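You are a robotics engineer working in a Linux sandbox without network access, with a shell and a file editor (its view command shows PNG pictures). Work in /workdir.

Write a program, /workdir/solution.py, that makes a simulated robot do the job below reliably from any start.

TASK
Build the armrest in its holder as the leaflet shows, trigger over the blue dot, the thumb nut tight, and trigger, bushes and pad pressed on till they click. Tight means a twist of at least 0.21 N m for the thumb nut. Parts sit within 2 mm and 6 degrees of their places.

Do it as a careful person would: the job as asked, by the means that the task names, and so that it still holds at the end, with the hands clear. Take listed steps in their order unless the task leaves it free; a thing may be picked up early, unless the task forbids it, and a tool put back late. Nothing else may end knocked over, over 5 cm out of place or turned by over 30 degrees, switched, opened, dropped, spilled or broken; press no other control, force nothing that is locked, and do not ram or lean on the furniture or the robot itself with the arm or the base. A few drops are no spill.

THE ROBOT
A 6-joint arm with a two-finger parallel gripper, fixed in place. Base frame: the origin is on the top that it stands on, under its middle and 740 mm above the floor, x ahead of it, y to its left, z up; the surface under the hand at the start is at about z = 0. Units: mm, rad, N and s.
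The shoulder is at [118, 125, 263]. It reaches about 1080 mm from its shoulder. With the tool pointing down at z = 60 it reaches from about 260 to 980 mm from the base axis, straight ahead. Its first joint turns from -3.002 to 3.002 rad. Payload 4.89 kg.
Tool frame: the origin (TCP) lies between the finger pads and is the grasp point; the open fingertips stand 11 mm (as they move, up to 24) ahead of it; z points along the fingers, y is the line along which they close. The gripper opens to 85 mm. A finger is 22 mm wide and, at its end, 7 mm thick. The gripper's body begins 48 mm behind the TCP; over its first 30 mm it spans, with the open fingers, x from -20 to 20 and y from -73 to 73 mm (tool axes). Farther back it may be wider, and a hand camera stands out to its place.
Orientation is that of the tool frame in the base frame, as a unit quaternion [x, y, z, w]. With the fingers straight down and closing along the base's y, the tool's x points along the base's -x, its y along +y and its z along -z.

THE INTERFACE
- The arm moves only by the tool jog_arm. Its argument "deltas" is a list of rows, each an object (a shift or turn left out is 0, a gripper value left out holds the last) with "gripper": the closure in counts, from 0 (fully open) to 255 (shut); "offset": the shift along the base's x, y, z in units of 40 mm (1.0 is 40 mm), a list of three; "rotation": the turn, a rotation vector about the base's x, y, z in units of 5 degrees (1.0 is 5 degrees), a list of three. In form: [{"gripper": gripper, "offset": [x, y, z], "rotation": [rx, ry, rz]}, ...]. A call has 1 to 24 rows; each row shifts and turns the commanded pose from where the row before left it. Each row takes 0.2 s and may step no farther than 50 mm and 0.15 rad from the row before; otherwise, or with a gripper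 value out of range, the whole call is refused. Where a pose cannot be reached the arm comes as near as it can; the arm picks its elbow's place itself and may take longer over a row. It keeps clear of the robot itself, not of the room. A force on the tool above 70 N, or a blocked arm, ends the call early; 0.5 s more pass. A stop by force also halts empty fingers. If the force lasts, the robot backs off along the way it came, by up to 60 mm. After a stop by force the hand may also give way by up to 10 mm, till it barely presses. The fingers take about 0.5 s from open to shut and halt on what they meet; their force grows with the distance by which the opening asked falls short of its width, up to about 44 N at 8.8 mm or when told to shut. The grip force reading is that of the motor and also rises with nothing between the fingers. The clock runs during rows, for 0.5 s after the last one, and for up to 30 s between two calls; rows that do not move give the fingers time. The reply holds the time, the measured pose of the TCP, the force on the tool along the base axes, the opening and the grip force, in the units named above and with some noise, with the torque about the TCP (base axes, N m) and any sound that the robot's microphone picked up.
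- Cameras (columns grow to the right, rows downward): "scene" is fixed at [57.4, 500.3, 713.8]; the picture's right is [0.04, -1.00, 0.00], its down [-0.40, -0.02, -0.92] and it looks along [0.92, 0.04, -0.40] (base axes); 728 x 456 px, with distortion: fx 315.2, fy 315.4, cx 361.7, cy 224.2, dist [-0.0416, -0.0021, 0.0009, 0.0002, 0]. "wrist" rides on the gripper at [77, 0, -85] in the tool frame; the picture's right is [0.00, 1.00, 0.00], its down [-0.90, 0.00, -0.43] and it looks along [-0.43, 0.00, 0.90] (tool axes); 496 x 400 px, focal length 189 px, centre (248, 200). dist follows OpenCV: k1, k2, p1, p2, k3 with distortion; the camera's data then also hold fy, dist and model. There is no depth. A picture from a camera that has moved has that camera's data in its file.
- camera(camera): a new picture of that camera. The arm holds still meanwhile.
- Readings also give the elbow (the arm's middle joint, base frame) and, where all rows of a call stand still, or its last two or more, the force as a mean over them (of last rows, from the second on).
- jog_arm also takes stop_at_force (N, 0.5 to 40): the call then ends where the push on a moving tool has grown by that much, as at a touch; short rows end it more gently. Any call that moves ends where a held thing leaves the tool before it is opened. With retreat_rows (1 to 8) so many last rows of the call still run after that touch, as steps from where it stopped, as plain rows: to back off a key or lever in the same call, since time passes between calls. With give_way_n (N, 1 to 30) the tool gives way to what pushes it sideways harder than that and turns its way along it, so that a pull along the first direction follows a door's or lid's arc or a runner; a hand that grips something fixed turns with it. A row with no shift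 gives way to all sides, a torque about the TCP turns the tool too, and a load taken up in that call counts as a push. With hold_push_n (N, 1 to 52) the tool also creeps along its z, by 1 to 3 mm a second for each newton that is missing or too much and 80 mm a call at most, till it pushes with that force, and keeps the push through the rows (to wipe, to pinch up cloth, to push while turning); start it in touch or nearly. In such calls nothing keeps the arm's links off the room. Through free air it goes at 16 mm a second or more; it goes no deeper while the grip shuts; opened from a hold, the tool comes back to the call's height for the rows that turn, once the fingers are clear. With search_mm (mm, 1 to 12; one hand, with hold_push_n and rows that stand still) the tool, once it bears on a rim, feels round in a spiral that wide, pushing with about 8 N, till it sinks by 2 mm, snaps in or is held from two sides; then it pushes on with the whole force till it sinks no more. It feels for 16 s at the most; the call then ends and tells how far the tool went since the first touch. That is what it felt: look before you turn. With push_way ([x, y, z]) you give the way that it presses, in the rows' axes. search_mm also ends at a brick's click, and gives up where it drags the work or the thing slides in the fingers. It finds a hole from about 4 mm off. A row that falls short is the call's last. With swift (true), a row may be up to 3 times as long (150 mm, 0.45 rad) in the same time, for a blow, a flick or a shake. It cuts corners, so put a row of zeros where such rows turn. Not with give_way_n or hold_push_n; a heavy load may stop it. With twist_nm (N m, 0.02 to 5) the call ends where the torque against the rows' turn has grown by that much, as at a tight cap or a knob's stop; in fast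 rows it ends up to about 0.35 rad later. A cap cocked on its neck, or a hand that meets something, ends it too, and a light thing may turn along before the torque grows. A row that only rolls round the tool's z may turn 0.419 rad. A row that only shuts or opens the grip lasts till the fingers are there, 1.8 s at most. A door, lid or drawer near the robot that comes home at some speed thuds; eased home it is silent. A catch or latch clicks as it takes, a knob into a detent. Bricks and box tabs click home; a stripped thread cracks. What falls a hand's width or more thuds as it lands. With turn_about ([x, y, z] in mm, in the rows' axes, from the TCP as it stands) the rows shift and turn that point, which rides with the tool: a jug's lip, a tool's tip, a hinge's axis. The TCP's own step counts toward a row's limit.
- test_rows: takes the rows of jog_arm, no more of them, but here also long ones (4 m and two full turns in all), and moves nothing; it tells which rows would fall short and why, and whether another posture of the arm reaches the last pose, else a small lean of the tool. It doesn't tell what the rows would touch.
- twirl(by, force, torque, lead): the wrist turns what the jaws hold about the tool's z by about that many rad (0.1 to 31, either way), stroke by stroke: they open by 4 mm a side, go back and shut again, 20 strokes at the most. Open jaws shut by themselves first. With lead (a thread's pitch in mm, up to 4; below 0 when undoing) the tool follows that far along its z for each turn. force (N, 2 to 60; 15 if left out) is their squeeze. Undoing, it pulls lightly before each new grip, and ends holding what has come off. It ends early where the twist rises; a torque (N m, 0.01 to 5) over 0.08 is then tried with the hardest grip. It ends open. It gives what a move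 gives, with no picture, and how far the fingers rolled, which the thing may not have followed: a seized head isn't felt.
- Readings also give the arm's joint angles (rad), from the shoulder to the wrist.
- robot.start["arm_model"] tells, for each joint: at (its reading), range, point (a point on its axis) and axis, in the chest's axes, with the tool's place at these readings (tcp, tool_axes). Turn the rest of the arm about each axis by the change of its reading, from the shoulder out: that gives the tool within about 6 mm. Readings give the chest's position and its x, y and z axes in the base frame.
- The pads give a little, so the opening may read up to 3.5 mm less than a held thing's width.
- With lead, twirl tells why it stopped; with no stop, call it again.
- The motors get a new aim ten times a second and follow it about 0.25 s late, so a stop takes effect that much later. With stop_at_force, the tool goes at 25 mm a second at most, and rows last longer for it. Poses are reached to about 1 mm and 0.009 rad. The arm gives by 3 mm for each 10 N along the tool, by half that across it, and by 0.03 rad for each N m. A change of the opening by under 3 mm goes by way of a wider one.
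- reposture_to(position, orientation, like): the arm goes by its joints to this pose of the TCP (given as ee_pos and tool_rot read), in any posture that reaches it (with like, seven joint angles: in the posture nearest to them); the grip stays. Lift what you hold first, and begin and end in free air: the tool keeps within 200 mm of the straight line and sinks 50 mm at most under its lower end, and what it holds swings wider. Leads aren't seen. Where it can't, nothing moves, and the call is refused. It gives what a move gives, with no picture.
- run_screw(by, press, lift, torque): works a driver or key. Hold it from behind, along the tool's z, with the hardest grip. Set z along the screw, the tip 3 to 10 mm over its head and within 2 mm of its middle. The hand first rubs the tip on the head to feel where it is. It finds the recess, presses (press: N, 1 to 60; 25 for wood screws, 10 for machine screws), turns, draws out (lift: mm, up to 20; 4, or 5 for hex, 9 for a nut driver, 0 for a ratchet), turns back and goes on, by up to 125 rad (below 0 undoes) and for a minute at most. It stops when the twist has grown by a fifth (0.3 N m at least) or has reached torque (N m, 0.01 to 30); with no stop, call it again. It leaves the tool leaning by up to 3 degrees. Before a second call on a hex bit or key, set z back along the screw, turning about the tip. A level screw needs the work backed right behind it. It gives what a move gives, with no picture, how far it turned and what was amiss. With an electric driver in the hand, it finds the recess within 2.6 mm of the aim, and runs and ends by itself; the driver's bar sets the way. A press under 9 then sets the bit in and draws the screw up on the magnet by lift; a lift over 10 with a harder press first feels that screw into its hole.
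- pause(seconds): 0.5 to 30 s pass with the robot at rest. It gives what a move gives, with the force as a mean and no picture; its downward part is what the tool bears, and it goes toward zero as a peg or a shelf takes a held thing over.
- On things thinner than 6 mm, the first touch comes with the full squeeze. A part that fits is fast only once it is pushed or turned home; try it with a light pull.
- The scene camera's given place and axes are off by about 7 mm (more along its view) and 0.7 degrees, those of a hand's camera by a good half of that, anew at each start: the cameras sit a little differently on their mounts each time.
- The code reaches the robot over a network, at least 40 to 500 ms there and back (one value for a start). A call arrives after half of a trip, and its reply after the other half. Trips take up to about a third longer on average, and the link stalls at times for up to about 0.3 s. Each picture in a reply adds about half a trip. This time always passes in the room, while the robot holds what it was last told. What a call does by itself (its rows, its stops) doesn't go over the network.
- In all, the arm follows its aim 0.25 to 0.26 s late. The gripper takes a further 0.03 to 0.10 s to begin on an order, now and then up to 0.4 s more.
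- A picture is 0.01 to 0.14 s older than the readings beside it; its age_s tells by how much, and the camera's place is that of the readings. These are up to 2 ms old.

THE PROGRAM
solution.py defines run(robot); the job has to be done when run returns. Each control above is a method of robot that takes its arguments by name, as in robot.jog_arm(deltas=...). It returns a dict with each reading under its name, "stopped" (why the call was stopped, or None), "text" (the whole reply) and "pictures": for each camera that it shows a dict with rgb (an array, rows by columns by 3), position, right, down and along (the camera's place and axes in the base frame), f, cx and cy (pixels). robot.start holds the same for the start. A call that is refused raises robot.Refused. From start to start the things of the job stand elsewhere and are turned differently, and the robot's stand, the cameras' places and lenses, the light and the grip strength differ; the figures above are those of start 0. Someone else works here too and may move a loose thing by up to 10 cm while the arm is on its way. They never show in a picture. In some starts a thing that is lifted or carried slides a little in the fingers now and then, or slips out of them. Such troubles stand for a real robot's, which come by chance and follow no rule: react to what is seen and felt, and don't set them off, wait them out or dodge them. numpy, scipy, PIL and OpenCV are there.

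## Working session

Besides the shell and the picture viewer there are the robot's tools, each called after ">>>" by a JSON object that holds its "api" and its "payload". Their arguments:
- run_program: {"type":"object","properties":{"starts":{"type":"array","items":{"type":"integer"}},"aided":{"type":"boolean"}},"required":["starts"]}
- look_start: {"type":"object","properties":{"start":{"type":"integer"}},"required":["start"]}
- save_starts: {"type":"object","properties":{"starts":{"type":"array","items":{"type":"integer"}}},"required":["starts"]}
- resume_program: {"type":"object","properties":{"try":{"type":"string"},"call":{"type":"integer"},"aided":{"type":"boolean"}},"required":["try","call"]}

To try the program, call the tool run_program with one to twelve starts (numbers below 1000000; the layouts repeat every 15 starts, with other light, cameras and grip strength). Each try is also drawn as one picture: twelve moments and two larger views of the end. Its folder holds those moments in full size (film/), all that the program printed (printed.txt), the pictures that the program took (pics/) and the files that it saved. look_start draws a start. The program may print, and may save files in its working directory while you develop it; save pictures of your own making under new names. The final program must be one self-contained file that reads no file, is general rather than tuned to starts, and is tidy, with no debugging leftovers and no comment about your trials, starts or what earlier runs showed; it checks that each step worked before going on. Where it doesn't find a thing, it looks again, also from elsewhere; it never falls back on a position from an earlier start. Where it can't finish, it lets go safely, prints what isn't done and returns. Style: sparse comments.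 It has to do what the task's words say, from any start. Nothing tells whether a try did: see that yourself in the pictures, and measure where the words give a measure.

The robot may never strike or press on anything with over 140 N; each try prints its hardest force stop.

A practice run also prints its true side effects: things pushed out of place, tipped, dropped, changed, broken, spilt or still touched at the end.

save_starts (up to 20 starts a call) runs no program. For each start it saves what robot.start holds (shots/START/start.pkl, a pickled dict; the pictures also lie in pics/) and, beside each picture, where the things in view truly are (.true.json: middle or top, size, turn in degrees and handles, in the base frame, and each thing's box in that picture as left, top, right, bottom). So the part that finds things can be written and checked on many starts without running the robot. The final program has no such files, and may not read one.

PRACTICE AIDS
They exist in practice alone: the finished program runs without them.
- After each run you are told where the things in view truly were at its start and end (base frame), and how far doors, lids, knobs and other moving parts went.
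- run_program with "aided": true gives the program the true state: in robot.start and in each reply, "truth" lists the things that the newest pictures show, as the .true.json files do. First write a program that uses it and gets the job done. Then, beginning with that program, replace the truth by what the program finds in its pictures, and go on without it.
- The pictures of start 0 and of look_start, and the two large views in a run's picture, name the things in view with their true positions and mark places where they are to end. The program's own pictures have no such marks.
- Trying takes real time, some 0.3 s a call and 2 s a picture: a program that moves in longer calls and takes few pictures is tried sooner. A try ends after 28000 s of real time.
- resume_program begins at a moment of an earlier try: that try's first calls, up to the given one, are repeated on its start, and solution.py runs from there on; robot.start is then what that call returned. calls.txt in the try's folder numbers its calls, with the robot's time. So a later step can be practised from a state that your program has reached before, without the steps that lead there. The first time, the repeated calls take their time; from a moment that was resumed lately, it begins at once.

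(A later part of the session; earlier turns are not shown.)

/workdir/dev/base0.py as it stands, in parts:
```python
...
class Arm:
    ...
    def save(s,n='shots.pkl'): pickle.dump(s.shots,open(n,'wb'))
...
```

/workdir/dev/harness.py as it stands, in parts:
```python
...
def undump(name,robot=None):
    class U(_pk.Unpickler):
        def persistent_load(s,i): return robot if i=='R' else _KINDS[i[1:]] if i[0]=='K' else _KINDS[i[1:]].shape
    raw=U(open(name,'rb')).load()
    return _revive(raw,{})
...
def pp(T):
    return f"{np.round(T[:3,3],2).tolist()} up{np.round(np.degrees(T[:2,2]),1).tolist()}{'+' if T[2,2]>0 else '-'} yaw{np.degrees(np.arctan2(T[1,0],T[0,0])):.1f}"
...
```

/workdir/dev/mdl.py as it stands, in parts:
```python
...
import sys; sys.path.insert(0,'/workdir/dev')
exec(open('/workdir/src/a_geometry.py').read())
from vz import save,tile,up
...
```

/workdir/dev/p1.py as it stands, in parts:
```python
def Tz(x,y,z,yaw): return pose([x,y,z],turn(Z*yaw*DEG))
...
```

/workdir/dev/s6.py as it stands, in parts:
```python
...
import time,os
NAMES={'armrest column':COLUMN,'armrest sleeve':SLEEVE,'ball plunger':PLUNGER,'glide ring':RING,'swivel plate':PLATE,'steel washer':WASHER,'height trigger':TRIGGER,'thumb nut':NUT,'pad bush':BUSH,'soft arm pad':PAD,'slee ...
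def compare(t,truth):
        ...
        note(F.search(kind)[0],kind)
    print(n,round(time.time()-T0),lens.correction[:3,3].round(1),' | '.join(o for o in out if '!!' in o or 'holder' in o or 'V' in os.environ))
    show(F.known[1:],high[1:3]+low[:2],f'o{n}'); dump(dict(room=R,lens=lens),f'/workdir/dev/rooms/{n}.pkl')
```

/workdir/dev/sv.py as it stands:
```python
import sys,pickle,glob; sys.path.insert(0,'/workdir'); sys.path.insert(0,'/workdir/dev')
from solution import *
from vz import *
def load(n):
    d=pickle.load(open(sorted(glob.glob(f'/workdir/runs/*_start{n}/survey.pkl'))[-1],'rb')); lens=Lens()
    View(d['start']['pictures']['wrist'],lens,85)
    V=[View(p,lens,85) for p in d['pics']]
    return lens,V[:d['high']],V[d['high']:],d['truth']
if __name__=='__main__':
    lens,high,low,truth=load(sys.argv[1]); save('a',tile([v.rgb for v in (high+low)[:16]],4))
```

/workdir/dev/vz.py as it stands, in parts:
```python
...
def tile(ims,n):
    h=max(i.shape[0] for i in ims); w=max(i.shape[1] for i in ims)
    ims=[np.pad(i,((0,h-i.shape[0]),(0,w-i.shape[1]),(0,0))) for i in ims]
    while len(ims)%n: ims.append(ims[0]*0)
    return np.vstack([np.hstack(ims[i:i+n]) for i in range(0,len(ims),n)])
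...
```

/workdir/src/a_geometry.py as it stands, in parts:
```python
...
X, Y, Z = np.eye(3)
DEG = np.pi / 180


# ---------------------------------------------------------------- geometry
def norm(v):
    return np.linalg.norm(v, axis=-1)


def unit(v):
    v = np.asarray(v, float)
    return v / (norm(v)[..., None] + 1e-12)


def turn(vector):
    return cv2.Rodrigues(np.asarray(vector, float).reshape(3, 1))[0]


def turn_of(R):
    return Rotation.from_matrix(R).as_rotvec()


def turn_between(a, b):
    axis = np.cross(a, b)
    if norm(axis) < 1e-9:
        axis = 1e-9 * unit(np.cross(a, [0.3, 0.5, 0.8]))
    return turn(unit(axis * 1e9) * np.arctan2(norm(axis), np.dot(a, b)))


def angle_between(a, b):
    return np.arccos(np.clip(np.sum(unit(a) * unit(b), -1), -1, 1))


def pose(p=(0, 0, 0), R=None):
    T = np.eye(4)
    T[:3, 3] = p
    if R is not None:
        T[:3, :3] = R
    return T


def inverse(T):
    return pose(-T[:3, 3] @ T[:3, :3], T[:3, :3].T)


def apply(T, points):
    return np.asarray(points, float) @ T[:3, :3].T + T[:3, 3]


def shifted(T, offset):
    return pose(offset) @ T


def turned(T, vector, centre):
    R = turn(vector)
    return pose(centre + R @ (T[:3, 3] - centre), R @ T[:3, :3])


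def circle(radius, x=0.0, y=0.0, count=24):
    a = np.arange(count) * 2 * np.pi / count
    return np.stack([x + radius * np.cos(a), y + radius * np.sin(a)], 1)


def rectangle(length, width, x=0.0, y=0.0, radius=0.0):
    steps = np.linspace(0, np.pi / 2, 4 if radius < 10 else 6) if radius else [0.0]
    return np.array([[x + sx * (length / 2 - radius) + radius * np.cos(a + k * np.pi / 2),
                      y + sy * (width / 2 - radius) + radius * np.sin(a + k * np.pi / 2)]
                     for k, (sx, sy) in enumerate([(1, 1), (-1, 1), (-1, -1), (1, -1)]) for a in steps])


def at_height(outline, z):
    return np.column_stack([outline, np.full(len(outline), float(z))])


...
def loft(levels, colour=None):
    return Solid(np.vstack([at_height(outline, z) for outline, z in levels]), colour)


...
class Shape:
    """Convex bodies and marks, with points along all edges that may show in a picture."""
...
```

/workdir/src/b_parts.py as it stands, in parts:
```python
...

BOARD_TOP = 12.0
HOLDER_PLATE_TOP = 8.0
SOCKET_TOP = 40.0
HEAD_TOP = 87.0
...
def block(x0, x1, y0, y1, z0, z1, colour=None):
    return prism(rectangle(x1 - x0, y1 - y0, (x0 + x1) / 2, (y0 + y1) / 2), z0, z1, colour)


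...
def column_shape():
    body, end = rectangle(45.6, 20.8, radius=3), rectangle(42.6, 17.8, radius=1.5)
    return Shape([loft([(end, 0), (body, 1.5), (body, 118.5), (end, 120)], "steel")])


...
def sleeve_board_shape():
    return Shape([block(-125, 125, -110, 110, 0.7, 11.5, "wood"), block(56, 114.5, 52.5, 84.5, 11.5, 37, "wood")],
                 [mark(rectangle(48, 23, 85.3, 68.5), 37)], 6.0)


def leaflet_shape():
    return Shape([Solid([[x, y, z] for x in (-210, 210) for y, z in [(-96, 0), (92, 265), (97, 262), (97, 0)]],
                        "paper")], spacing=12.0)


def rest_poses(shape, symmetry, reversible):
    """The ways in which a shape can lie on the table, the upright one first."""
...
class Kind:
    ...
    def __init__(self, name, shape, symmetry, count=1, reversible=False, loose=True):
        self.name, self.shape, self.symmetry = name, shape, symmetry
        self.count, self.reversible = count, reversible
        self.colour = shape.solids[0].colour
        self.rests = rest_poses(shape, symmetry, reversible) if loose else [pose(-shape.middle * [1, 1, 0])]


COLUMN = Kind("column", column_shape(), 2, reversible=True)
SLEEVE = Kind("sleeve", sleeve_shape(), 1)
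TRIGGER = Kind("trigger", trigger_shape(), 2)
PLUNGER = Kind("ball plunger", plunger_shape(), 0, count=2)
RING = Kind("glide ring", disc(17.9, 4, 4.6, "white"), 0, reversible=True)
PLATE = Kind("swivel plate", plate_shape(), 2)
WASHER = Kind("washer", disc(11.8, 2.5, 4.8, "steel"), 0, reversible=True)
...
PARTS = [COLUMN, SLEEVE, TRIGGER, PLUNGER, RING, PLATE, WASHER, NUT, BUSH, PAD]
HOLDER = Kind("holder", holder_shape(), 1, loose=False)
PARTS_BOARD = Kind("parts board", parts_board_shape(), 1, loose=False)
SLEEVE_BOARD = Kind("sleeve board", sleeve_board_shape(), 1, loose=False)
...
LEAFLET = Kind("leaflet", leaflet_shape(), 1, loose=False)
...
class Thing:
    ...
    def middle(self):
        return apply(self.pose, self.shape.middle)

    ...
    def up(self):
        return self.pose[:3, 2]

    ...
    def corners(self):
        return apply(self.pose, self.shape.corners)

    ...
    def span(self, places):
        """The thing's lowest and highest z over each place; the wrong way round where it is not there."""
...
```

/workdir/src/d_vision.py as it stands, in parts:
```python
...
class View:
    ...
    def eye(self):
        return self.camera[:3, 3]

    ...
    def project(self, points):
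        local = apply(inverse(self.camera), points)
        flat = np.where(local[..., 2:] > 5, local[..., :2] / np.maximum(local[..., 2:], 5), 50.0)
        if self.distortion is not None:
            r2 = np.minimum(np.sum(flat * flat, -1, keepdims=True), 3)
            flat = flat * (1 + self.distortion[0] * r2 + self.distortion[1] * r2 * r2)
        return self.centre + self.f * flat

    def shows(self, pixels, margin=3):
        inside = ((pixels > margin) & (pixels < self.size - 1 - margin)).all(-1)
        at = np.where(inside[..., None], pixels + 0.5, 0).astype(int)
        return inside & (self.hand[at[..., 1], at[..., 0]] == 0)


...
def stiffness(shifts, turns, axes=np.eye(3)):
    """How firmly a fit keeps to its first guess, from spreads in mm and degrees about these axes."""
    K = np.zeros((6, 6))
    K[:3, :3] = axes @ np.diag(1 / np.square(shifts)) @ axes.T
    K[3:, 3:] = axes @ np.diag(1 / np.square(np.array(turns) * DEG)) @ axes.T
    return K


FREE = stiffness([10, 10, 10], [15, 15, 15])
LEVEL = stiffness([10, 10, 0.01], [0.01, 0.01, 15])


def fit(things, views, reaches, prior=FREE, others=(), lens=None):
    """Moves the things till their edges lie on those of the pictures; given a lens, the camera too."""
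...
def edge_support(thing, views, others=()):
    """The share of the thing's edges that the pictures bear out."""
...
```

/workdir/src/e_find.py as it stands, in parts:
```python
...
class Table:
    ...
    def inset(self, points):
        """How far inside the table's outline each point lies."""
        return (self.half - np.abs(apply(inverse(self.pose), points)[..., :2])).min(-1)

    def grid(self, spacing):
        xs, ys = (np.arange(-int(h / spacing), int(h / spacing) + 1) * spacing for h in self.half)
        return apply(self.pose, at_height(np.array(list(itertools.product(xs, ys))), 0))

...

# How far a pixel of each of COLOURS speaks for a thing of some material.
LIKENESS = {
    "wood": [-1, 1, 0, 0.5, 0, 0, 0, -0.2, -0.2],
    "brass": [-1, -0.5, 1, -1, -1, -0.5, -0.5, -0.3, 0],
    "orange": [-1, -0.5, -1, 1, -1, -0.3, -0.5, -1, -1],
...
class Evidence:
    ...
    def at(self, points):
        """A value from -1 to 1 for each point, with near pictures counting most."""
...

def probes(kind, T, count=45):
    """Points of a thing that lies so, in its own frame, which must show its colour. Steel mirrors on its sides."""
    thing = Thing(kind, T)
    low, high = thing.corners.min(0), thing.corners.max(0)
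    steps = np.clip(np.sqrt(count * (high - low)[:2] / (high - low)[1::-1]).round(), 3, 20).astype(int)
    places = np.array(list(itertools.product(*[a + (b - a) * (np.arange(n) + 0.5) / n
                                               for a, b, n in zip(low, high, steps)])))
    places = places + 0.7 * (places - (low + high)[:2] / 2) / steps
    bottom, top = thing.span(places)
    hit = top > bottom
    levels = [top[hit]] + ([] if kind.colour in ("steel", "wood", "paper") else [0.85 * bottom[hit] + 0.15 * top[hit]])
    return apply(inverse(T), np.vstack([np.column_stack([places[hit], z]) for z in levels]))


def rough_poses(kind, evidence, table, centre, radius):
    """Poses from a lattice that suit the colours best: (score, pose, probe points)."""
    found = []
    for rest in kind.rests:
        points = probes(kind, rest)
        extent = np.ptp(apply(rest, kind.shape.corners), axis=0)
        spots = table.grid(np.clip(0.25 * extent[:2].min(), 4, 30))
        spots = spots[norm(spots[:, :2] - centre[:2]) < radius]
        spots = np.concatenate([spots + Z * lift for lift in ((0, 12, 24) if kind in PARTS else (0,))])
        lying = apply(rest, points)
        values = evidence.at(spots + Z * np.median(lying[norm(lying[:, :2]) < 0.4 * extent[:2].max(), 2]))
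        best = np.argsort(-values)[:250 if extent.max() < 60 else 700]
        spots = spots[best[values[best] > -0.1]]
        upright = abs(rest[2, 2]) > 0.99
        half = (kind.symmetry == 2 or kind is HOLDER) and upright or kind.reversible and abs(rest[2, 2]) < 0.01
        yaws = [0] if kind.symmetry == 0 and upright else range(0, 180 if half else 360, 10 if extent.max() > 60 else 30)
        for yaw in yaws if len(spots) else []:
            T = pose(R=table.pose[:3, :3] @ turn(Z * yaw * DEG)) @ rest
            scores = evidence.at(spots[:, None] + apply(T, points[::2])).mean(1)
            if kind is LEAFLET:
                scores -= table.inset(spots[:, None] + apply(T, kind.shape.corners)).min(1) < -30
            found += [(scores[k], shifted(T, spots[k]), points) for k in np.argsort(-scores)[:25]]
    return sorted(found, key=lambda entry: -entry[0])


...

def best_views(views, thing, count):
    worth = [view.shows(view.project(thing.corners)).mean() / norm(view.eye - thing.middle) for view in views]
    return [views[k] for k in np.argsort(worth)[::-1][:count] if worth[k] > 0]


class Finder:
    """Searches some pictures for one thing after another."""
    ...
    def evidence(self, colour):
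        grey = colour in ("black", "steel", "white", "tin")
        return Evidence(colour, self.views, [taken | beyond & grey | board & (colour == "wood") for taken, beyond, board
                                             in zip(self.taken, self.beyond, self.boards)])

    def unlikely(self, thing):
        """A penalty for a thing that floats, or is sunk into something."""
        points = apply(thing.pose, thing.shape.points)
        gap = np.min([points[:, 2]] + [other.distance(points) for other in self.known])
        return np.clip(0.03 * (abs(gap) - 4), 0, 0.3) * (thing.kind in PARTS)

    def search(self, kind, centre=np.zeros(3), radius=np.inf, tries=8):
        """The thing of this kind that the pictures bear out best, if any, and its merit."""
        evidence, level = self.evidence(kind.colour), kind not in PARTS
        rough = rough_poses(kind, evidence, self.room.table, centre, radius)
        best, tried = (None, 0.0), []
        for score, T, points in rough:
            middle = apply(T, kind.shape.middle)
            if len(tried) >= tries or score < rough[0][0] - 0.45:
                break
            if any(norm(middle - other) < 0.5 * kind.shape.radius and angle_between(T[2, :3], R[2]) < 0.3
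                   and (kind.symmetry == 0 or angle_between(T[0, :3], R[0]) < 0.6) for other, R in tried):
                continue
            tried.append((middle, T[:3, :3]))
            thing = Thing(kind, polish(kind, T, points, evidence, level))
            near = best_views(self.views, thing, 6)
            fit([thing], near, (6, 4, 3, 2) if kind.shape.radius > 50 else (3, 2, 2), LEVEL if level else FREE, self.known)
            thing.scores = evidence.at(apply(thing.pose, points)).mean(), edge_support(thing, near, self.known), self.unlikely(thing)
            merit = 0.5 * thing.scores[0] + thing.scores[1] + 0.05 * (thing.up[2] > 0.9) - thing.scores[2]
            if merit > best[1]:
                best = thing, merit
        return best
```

View /workdir/v/a.png

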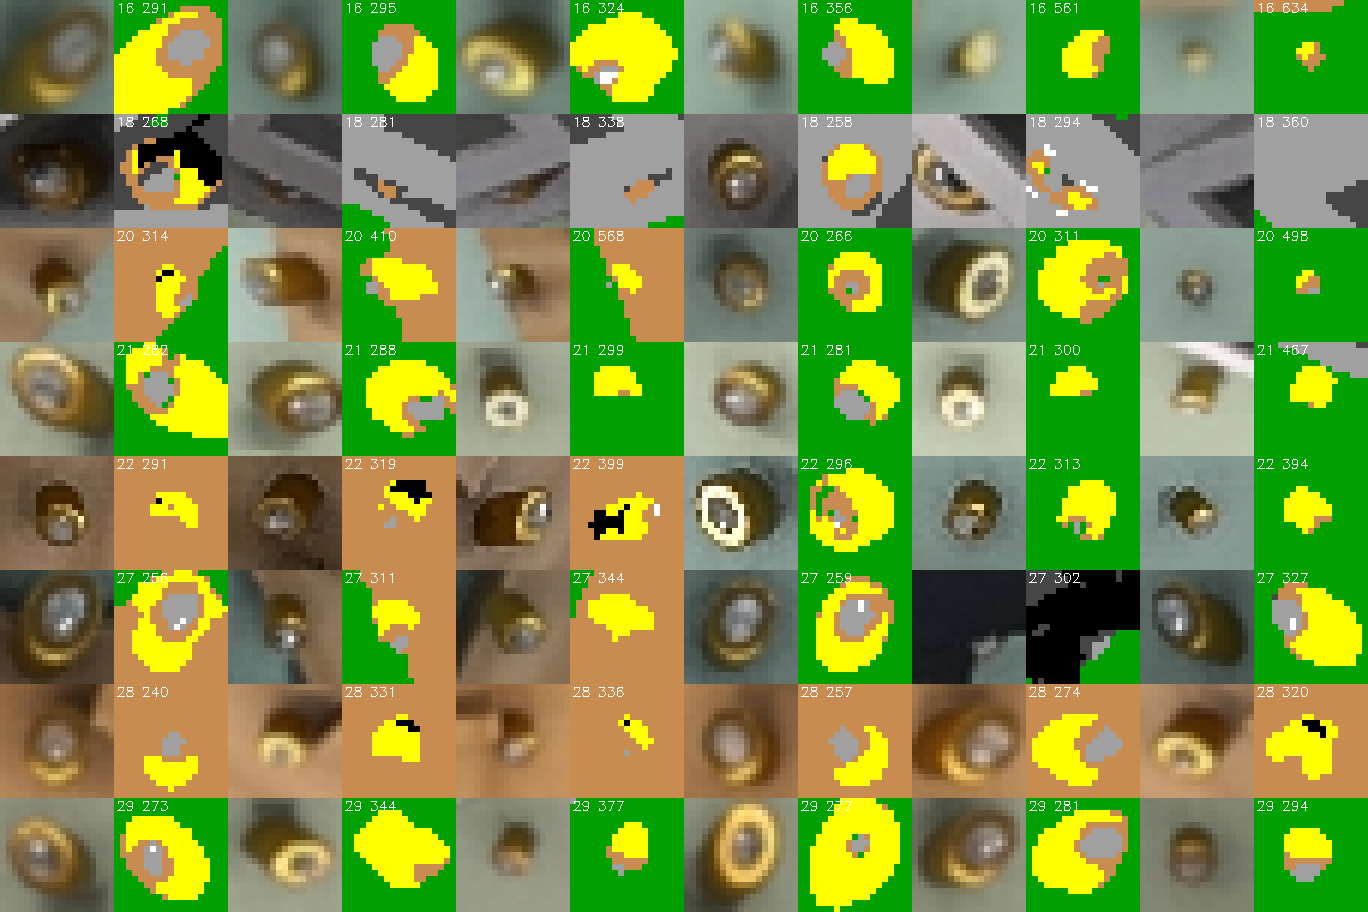

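```bash
cd /workdir/dev && cat > s9.py <<'E'
from s6 import *
ims=[]
for n in [15,16,18,20,22,24,26,28]:
    lens,high,low,truth=load(n); d=undump(f'rooms/{n}.pkl'); lens.correction=d['lens'].correction
    x=[t for t in truth if t['name']=='armrest column'][0]; T=Tz(*x['centre'],x['yaw'])
    for side in (1,-1):
        nrm=side*T[:3,1]; c=T[:3,3]+10.5*nrm
        vs=[v for v in high+low if v.shows(v.project(c[None]),10)[0]]
        v=max(vs,key=lambda v:unit(v.eye-c)@nrm/norm(v.eye-c))
        a,b=np.meshgrid(np.arange(-35,35,.5),np.arange(70,-70,-.5)); P=c+a[...,None]*T[:3,0]+b[...,None]*Z
        m=v.project(P).astype(np.float32); im=cv2.remap(v.rgb,m[...,0],m[...,1],cv2.INTER_CUBIC); cv2.putText(im,f'{n} {side} {unit(v.eye-c)@nrm:.1f}',(2,12),0,0.45,(255,0,0)); ims.append(im)
save('a',tile(ims,8))
E
python3 s9.py
```

```text
(no output)
```

View /workdir/v/a.png

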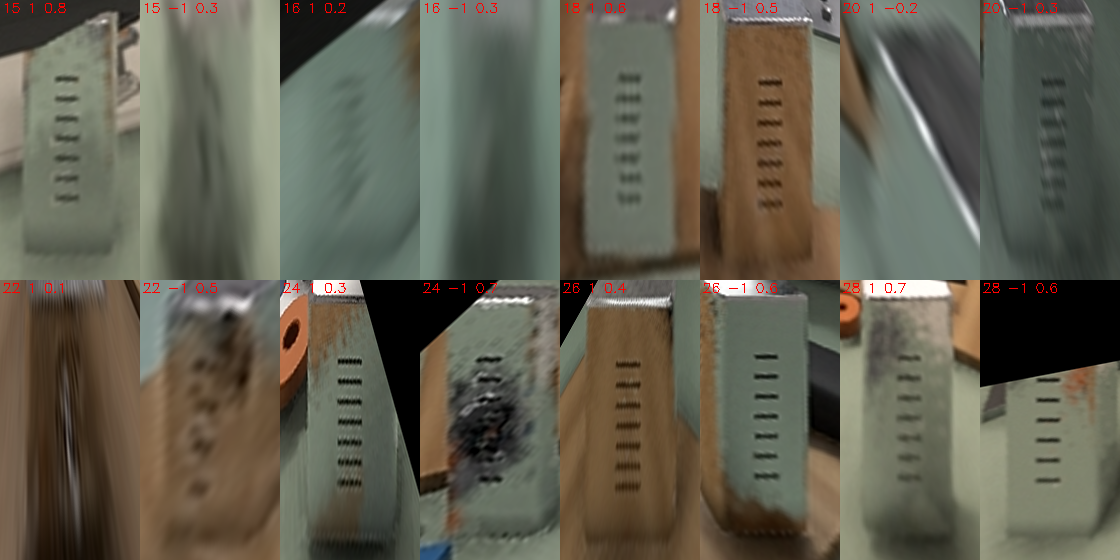

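```bash
cd /workdir && python3 - <<'E'
s=open('src/b_parts.py').read()
s=s.replace('''    return Shape([loft([(end, 0), (body, 1.5), (body, 118.5), (end, 120)], "steel")])''',
'''    notches = [(np.array([[-6, 10.4 * side, z + rim], [6, 10.4 * side, z + rim]]), Y * side)
               for side in (-1, 1) for z in range(30, 91, 10) for rim in (-1.2, 1.2)]
    return Shape([loft([(end, 0), (body, 1.5), (body, 118.5), (end, 120)], "steel")], notches)''')
s=s.replace("[(-96, 0), (92, 265), (97, 262), (97, 0)]","[(-96, 0), (56, 265), (60, 263), (96, 0)]")
s=s.replace('''        self.rests = rest_poses(shape, symmetry, reversible) if loose else [pose(-shape.middle * [1, 1, 0])]
''','''        self.rests = rest_poses(shape, symmetry, reversible) if loose else [pose(-shape.middle * [1, 1, 0])]
        turns = np.linspace(0, 2 * np.pi, symmetry or 12, endpoint=False)
        self.twins = [pose(R=turn(Z * a)) for a in turns]
        if reversible:
            self.twins += [T @ turned(np.eye(4), X * np.pi, shape.middle) for T in self.twins]
''')
open('src/b_parts.py','w').write(s)

s=open('src/d_vision.py').read()
s=s.replace('''LEVEL = stiffness([10, 10, 0.01], [0.01, 0.01, 15])
''','''UNTILTED = stiffness([10, 10, 10], [0.01, 0.01, 15])
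LEVEL = stiffness([10, 10, 0.01], [0.01, 0.01, 15])
FLOORS = np.array([0, HOLDER_PLATE_TOP, BOARD_TOP, PEG_TOP])
''')
s+='''

def laid_flat(kind, T):
    """The nearest pose in which a thing could lie on a level floor, and the height of that floor."""
    twin, rest = max(itertools.product(kind.twins, kind.rests), key=lambda pair: (T @ pair[0])[2, :3] @ pair[1][2, :3])
    T = T @ twin
    if kind.symmetry == 0 and abs(rest[2, 2]) < 0.99:
        T = T @ pose(R=turn(Z * (np.arctan2(T[2, 1], T[2, 0]) - np.arctan2(rest[2, 1], rest[2, 0]))))
    T = turned(T, turn_of(turn_between(T[:3, :3] @ rest[2, :3], Z)), apply(T, kind.shape.middle))
    return T, T[2, 3] - rest[2, 3]


def fit_lying(thing, views, reaches, others, doubt=0.04):
    """Fits a loose thing and returns the support. It is taken to lie flat unless a tilt fits clearly better."""
    first, kind = thing.pose, thing.kind
    fit([thing], views, reaches, FREE, others)
    found = [(edge_support(thing, views, others) - doubt, thing.pose)]
    for T in (thing.pose, first):
        thing.pose = laid_flat(kind, T)[0]
        fit([thing], views, reaches[-3:], UNTILTED, others)
        gaps = FLOORS - laid_flat(kind, thing.pose)[1]
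        if np.abs(gaps).min() < 3:
            thing.pose = shifted(thing.pose, Z * gaps[np.abs(gaps).argmin()])
            fit([thing], views, reaches[-1:], LEVEL, others)
        found.append((edge_support(thing, views, others), thing.pose))
        if found[-1][0] > max(0.5, found[0][0]):
            break
    support, thing.pose = max(found, key=lambda entry: entry[0])
    return support
'''
open('src/d_vision.py','w').write(s)
s=open('src/b_parts.py').read()
s=s.replace("BOARD_TOP = 12.0\n","BOARD_TOP = 12.0\nPEG_TOP = 24.0\n")
open('src/b_parts.py','w').write(s)

s=open('src/e_find.py').read()
s=s.replace('''    "brass": [-1, -0.5, 1, -1, -1, -0.5, -0.5, -0.3, 0],''','''    "brass": [-0.4, -0.15, 1, -0.6, -0.6, -0.1, -0.2, -0.1, 0],''')
s=s.replace('''    levels = [top[hit]] + ([] if kind.colour in ("steel", "wood", "paper") else [0.85 * bottom[hit] + 0.15 * top[hit]])
    return apply(inverse(T), np.vstack([np.column_stack([places[hit], z]) for z in levels]))
''','''    shares = [1.0] if kind.colour in ("steel", "wood", "paper") else [0.2, 0.5] if kind is PLUNGER else [0.15, 1.0]
    points = apply(inverse(T), np.vstack([np.column_stack([places[hit], (1 - k) * bottom[hit] + k * top[hit]])
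                                          for k in shares]))
    return points[norm(points[:, :2]) > 4.5] if kind in (RING, WASHER) else points


def halo(kind):
    """Points round a flat disc that must not show its colour."""
    return at_height(circle(kind.shape.high[0] + 5, count=12), kind.shape.middle[2])


def colour_score(kind, evidence, places, R, points):
    score = evidence.at(places[:, None] + points @ np.swapaxes(R, -1, -2)).mean(1)
    if kind in (RING, WASHER):
        score -= 0.5 * (0.5 + evidence.at(places[:, None] + halo(kind) @ np.swapaxes(R, -1, -2)).mean(1))
    return score
''')
s=s.replace('''        values = evidence.at(spots + Z * np.median(lying[norm(lying[:, :2]) < 0.4 * extent[:2].max(), 2]))
        best''','''        values = evidence.at(spots + Z * np.median(lying[norm(lying[:, :2]) < 0.4 * extent[:2].max(), 2]))
        if kind in (RING, WASHER):
            spots = spots[values > -0.6]
            values = colour_score(kind, evidence, spots + rest[:3, 3], rest[:3, :3], points[::4])
        best''')
s=s.replace("scores = evidence.at(spots[:, None] + apply(T, points[::2])).mean(1)","scores = colour_score(kind, evidence, spots + T[:3, 3], T[:3, :3], points[::2])")
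s=s.replace('''            fit([thing], near, (6, 4, 3, 2) if kind.shape.radius > 50 else (3, 2, 2), LEVEL if level else FREE, self.known)
            thing.scores = evidence.at(apply(thing.pose, points)).mean(), edge_support(thing, near, self.known), self.unlikely(thing)
''','''            reaches = (6, 4, 3, 2) if kind.shape.radius > 50 else (3, 2, 2)
            if level:
                fit([thing], near, (12, 8) * (kind is LEAFLET) + reaches, LEVEL, self.known)
            support = edge_support(thing, near, self.known) if level else fit_lying(thing, near, reaches, self.known)
            if not apply(thing.pose, points).size: continue
            thing.scores = colour_score(kind, evidence, thing.pose[None, :3, 3], thing.pose[:3, :3], probes(kind, thing.pose))[0], support, self.unlikely(thing)
''').replace("            if not apply(thing.pose, points).size: continue\n","")
open('src/e_find.py','w').write(s)
E
cat > dev/s6.sh <<'E'
#!/bin/bash
cd /workdir; dev/mk.sh dev/harness.py dev/p1.py && cd dev && (python3 s6.py 15 16 17 18 19 20 21 22 > /tmp/a1 2>&1 & python3 s6.py 23 24 25 26 27 28 29 > /tmp/a2 2>&1; wait; cat /tmp/a1 /tmp/a2)
E
chmod +x dev/s6.sh; sed -i "s/if '!!' in o or 'holder' in o or/if '!!' in o or/" dev/s6.py; dev/s6.sh
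```

```text
15 32 [ 3.  -0.6 -0.3] !!leaflet d29.7 tilt0/0 yaw-2 (0.78 0.28 0.00) | !!swivel plate d9.7 tilt150/24 yaw1 (0.63 0.50 0.00) | !!column none | !!ball plunger d2.3 tilt0/76 yaw0 (0.59 0.56 0.00) | !!washer d243.6 tilt0/0 yaw-0 (0.34 0.37 0.00)
16 31 [ 2.2 -2.3 -9.5] !!leaflet d46.1 tilt0/0 yaw3 (0.75 0.20 0.00) | !!arm pad d5.0 tilt0/0 yaw0 (0.68 0.58 0.00) | !!column d144.1 tilt90/0 yaw56 (0.63 0.35 0.00)
17 32 [-0.9 -1.8 -0.5] 
18 40 [ 2.2 -4.2  4. ] !!leaflet d8.2 tilt0/0 yaw-0 (0.73 0.48 0.00) | !!arm pad d3.6 tilt175/5 yaw0 (0.73 0.58 0.00)
19 40 [ 1.2  1.5 -0. ] !!column d16.9 tilt0/0 yaw-4 (-0.38 0.29 0.00)
20 24 [-2.1  0.4 -3.9] !!column d10.6 tilt10/0 yaw2 (-0.05 0.30 0.00)
21 23 [ 1.6 -0.5 -1.7] !!leaflet d70.7 tilt0/0 yaw-178 (0.84 0.27 0.00) | !!swivel plate d396.7 tilt0/6 yaw87 (0.71 0.42 0.00)
22 22 [-8.3 -2.2 -3. ] !!leaflet d27.0 tilt0/0 yaw5 (0.70 0.48 0.00)
23 32 [-1.5 -1.9 -6.7] !!sleeve board d0.6 tilt0/0 yaw179 (0.87 0.30 0.00) | !!column d21.1 tilt0/0 yaw-0 (-0.62 0.29 0.02)
24 30 [ 1.4 -5.4 -2.5] !!column d17.7 tilt0/0 yaw-19 (0.19 0.32 0.01)
25 33 [ 1.6 -5.1  1.8] !!leaflet d61.2 tilt0/0 yaw1 (0.75 0.25 0.00) | !!sleeve board d1.1 tilt0/0 yaw-180 (0.76 0.55 0.00)
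26 47 [-2.6  1.5  1.3] !!column d6.6 tilt0/0 yaw-5 (0.57 0.29 0.00) | !!pad bush d1.9 tilt12/38 yaw-0 (0.71 0.50 0.02)
27 40 [-2.  -4.7 -0.3] !!leaflet d5.7 tilt0/0 yaw180 (0.67 0.32 0.00) | !!sleeve board d1.4 tilt0/0 yaw180 (0.81 0.47 0.00) | !!column d20.9 tilt21/0 yaw-2 (-0.19 0.19 0.00)
28 25 [ 2.4 -2.2  3.7] !!column d13.8 tilt13/0 yaw-1 (-0.26 0.23 0.00) | !!thumb nut d2.2 tilt19/30 yaw-0 (0.70 0.60 0.00)
29 22 [-0.6  2.  -4.5] !!column d17.5 tilt0/0 yaw-3 (-0.27 0.27 0.00)
```

```bash
cd /workdir/dev && cat > s10.py <<'E'
from s6 import *
ims=[]
for n in [15,16,18,20,23,25,27,29]:
    lens,high,low,truth=load(n); d=undump(f'rooms/{n}.pkl'); lens.correction=d['lens'].correction
    x=[t for t in truth if t['name']=='sleeve board'][0]; T=Tz(*x['centre'][:2],0,x['yaw'])
    c=apply(T,[85.3,68.5,37]); vs=[v for v in high+low if v.shows(v.project(c[None]),20)[0]]
    for v in sorted(vs,key=lambda v:-unit(v.eye-c)[2]**2/norm(v.eye-c))[:2]:
        a,b=np.meshgrid(np.arange(-50,50,.5),np.arange(50,-50,-.5)); P=c+a[...,None]*T[:3,0]+b[...,None]*T[:3,1]
        m=v.project(P).astype(np.float32); im=cv2.remap(v.rgb,m[...,0],m[...,1],cv2.INTER_CUBIC); cv2.putText(im,f'{n}',(2,12),0,0.45,(255,0,0)); cv2.rectangle(im,(100-58,100-32),(158,132),(255,0,0)); ims.append(im)
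save('a',tile(ims,8))
E
python3 s10.py
```

```text
(no output)
```

View /workdir/v/a.png

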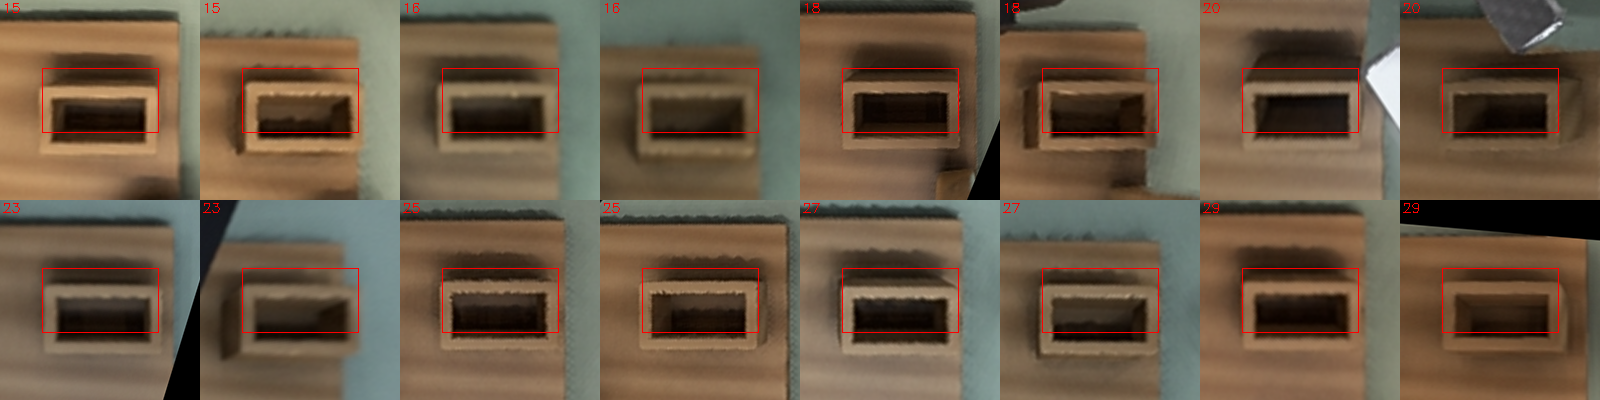

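```bash
cd /workdir && python3 - <<'E'
s=open('src/b_parts.py').read()
s=s.replace('block(56, 114.5, 52.5, 84.5, 11.5, 37, "wood")','block(56, 114, 43.5, 76.5, 11.5, 37, "wood")').replace("rectangle(48, 23, 85.3, 68.5)","rectangle(48, 23, 85, 60)")
open('src/b_parts.py','w').write(s)
s=open('src/e_find.py').read()
a=s.index('def probes'); b=s.index('def best_views')
s=s[:a]+'''class Probe:
    """Points of a thing that must show its colour, and for some kinds points round it that must not."""

    def __init__(self, kind, T, count=45):
        thing = Thing(kind, T)
        low, high = thing.corners.min(0), thing.corners.max(0)
        steps = np.clip(np.sqrt(count * (high - low)[:2] / (high - low)[1::-1]).round(), 3, 20).astype(int)
        places = np.array(list(itertools.product(*[a + (b - a) * (np.arange(n) + 0.5) / n
                                                   for a, b, n in zip(low, high, steps)])))
        places = places + 0.7 * (places - (low + high)[:2] / 2) / steps
        bottom, top = thing.span(places)
        hit = top > bottom
        mirrors = kind.colour in ("steel", "wood", "paper")
        shares = [1.0] if mirrors else [0.2, 0.5] if kind is PLUNGER else [0.15, 1.0]
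        inside = apply(inverse(T), np.vstack([np.column_stack([places[hit], (1 - k) * bottom[hit] + k * top[hit]])
                                              for k in shares]))
        around = np.zeros((0, 3))
        if kind in (RING, WASHER):
            inside = inside[norm(inside[:, :2]) > 4.5]
            around = at_height(circle(kind.shape.high[0] + 5, count=12), kind.shape.middle[2])
        if kind is LEAFLET:
            around = np.array([[x, -108, 0] for x in range(-200, 201, 40)]
                              + [[x, y, 1.7 * (y + 96)] for x in (-225, 225) for y in (-96, -85, -74, -63)])
        share = 0.7 if len(around) else 1.0
        self.points = np.vstack([inside, around])
        self.weights = np.r_[np.full(len(inside), share / len(inside)), np.full(len(around), share - 1) / len(around)]

    def score(self, evidence, places, R):
        return evidence.at(places[:, None] + self.points @ np.swapaxes(R, -1, -2)) @ self.weights


def rough_poses(kind, evidence, table, centre, radius):
    """Poses from a lattice that suit the colours best, as (score, pose, probe)."""
    found = []
    for rest in kind.rests:
        probe, extent = Probe(kind, rest), np.ptp(apply(rest, kind.shape.corners), axis=0)
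        spots = table.grid(np.clip(0.25 * extent[:2].min(), 4, 30))
        spots = spots[norm(spots[:, :2] - centre[:2]) < radius]
        spots = np.concatenate([spots + Z * lift for lift in ((0, BOARD_TOP, PEG_TOP) if kind in PARTS else (0,))])
        lying = apply(rest, probe.points)
        values = evidence.at(spots + Z * np.median(lying[norm(lying[:, :2]) < 0.4 * extent[:2].max(), 2]))
        if kind in (RING, WASHER):
            spots = spots[values > -0.6]
            values = probe.score(evidence, spots + rest[:3, 3], rest[:3, :3])
        best = np.argsort(-values)[:250 if extent.max() < 60 else 500]
        spots = spots[best[values[best] > -0.1]]
        upright = abs(rest[2, 2]) > 0.99
        half = (kind.symmetry == 2 or kind in TWO_WAY) and upright or kind.reversible and abs(rest[2, 2]) < 0.01
        yaws = range(0, 180 if half else 360, 10 if extent.max() > 60 else 30) if kind.symmetry or not upright else [0]
        for yaw in yaws if len(spots) else []:
            T = pose(R=table.pose[:3, :3] @ turn(Z * yaw * DEG)) @ rest
            scores = probe.score(evidence, spots + T[:3, 3], T[:3, :3])
            if kind is LEAFLET:
                scores -= table.inset(spots[:, None] + apply(T, kind.shape.corners)).min(1) < -30
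            found += [(scores[k], shifted(T, spots[k]), probe) for k in np.argsort(-scores)[:25]]
    return sorted(found, key=lambda entry: -entry[0])


def polish(kind, T, probe, evidence):
    """Nudges a pose to where the colours fit best. Only low parts are taken to tilt."""
    rng, middle, extent = np.random.default_rng(0), probe.points.mean(0), np.ptp(apply(T, kind.shape.corners), axis=0)
    reach, loose = np.clip(0.1 * kind.shape.radius, 2, 14), kind in PARTS
    tilt = 8 * DEG * (loose and extent[2] < 1.4 * extent[:2].min())
    mean, sigma, centre = np.zeros(6), np.array([reach, reach, 4 * loose, tilt, tilt, 7 * DEG]), apply(T, middle)
    for _ in range(7):
        steps = mean + sigma * rng.standard_normal((90, 6))
        turns = Rotation.from_rotvec(steps[:, 3:]).as_matrix() @ T[:3, :3]
        scores = probe.score(evidence, centre + steps[:, :3] - turns @ middle, turns)
        elite = steps[np.argsort(0.05 * norm(steps[:, 3:5]) - scores)[:12]]
        mean, sigma = elite.mean(0), 0.3 * sigma + 0.8 * elite.std(0)
    return shifted(turned(T, mean[3:], centre), mean[:3])


'''+s[b:s.index('    def search')]+'''    def judge(self, kind, T, evidence):
        """Fits a thing to the edges, from a first guess, and returns it with its merit."""
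        thing = Thing(kind, T)
        near = best_views(self.views, thing, 6)
        reaches = (12, 8, 5, 3) if kind is LEAFLET else (6, 4, 3, 2) if kind.shape.radius > 80 else (3, 2, 2)
        if kind in PARTS:
            support = fit_lying(thing, near, reaches, self.known)
        else:
            fit([thing], near, reaches, LEVEL, self.known)
            support = edge_support(thing, near, self.known)
        colour = Probe(kind, thing.pose).score(evidence, thing.pose[None, :3, 3], thing.pose[:3, :3])[0]
        thing.scores = colour, support, self.unlikely(thing)
        return thing, 0.5 * colour + support + 0.08 * (thing.up[2] > 0.9) - self.unlikely(thing)

    def search(self, kind, centre=np.zeros(3), radius=np.inf, tries=6):
        """The thing of this kind that the pictures bear out best, if any, and its merit."""
        evidence = self.evidence(kind.colour)
        rough = rough_poses(kind, evidence, self.room.table, centre, radius)
        found, tried = [(None, 0.0)], []
        for score, T, probe in rough:
            middle = apply(T, kind.shape.middle)
            if len(tried) >= tries or score < rough[0][0] - 0.45:
                break
            if any(norm(middle - other) < 0.5 * kind.shape.radius and angle_between(T[2, :3], R[2]) < 0.3
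                   and (kind.symmetry == 0 or angle_between(T[0, :3], R[0]) < 0.6) for other, R in tried):
                continue
            tried.append((middle, T[:3, :3]))
            T = polish(kind, T, probe, evidence)
            found += [self.judge(kind, guess, evidence) for guess in ([T, T @ HALF_TURN] if kind in TWO_WAY else [T])]
        return max(found, key=lambda entry: entry[1])
'''
s=s.replace('''# How far a pixel''','''# Things whose outline and colour don't tell which way round they stand.
TWO_WAY = [HOLDER, PARTS_BOARD, SLEEVE_BOARD]

# How far a pixel''')
open('src/e_find.py','w').write(s)
s=open('src/a_geometry.py').read()
s=s.replace("DEG = np.pi / 180\n","DEG = np.pi / 180\nHALF_TURN = np.diag([-1.0, -1.0, 1.0, 1.0])\n")
open('src/a_geometry.py','w').write(s)
E
dev/s6.sh
```

```text
15 36 [ 3.1 -0.5 -0.3] !!swivel plate d705.3 tilt133/24 yaw72 (0.67 0.37 0.00) | !!column d487.6 tilt0/0 yaw64 (0.53 0.04 0.00) | !!ball plunger d2.3 tilt0/76 yaw0 (0.62 0.56 0.00) | !!washer d157.9 tilt0/0 yaw0 (0.48 0.23 0.00)
16 34 [ 2.2 -2.3 -9.4] !!arm pad d5.0 tilt0/0 yaw-0 (0.68 0.58 0.00)
17 39 [-0.9 -1.9 -0.5] !!sleeve d4.1 tilt3/5 yaw0 (0.60 0.60 0.00)
18 42 [ 2.2 -4.2  4.1] !!arm pad d3.7 tilt175/5 yaw0 (0.73 0.58 0.00)
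19 38 [1.2 1.7 0. ] 
20 36 [-1.9  0.5 -3.6] 
21 40 [ 1.6 -0.5 -1.6] 
22 38 [-8.3 -2.2 -3.1] !!leaflet d27.0 tilt0/0 yaw5 (0.72 0.48 0.00)
23 41 [-1.4 -1.9 -6.7] 
24 39 [ 1.2 -5.2 -2.4] 
25 39 [ 1.5 -5.1  1.8] 
26 42 [-2.2  1.3  1.4] !!pad bush d2.2 tilt12/38 yaw-0 (0.71 0.50 0.02)
27 35 [-1.9 -4.6 -0.3] 
28 36 [ 2.3 -2.   3.8] !!thumb nut d2.4 tilt18/30 yaw0 (0.72 0.59 0.00)
29 36 [-0.5  2.1 -4.4] 
```

```bash
cd /workdir/dev && cat > s11.py <<'E'
from s6 import *
n=int(sys.argv[1]); lens,high,low,truth=load(n); d=undump(f'rooms/{n}.pkl'); lens.correction=d['lens'].correction; R=d['room']
R.things=[t for t in R.things if t.kind not in (PLATE,COLUMN,WASHER)]
F=Finder(high+low,R); ev=F.evidence('steel')
x=[t for t in truth if t['name']=='armrest column'][0]; T=Tz(*x['centre'][:2],0,x['yaw']); p=Probe(COLUMN,T); print(p.score(ev,T[None,:3,3],T[:3,:3]))
t,m=F.judge(COLUMN,T,ev); print(pp(t.pose),t.scores)
for k in (COLUMN,PLATE):
    r=rough_poses(k,ev,R.table,np.zeros(3),np.inf); print([(round(float(s),2),apply(T,k.shape.middle).round().tolist()) for s,T,_ in r[:400:25]])
ims=[]
for v,l in zip(F.views,ev.layers):
    ims.append(np.clip(v.rgb*0.5+l[1][...,:1]*[120,0,-120],0,255).astype(np.uint8))
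save('a',tile(ims[:12],4))
E
python3 s11.py 15
```

```text
[0.51056218]
[901.03, -73.99, 0.0] up[-0.0, -0.0]+ yaw25.6 (np.float64(0.5359359512274917), np.float64(0.5017456023867934), np.float64(0.0))
[(0.6, [1347.0, -97.0, 72.0]), (0.58, [1358.0, -92.0, 60.0]), (0.57, [1420.0, -119.0, 35.0]), (0.56, [1337.0, -128.0, 84.0]), (0.51, [1363.0, -108.0, 60.0]), (0.5, [1337.0, -92.0, 84.0]), (0.48, [900.0, -73.0, 60.0]), (0.44, [1362.0, -160.0, 60.0]), (0.43, [1420.0, -129.0, 35.0]), (0.43, [1362.0, -170.0, 60.0]), (0.42, [1430.0, -119.0, 23.0]), (0.39, [1363.0, -118.0, 60.0]), (0.37, [895.0, -78.0, 60.0]), (0.34, [1363.0, -113.0, 60.0]), (0.32, [1362.0, -165.0, 60.0]), (0.3, [895.0, -78.0, 60.0])]
[(0.68, [1427.0, -118.0, 34.0]), (0.54, [1427.0, -117.0, 34.0]), (0.53, [1440.0, -136.0, 22.0]), (0.52, [1440.0, -123.0, 22.0]), (0.49, [1408.0, -174.0, 34.0]), (0.46, [1451.0, -25.0, 10.0]), (0.44, [718.0, -69.0, 22.0]), (0.42, [1443.0, 296.0, 10.0]), (0.4, [1425.0, -193.0, 22.0]), (0.39, [1404.0, -130.0, 46.0]), (0.38, [1413.0, -78.0, 34.0]), (0.36, [270.0, 514.0, 46.0]), (0.34, [1453.0, 245.0, 10.0]), (0.32, [1474.0, 253.0, 9.0]), (0.32, [1474.0, 308.0, 9.0]), (0.31, [1453.0, 254.0, 10.0])]
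```

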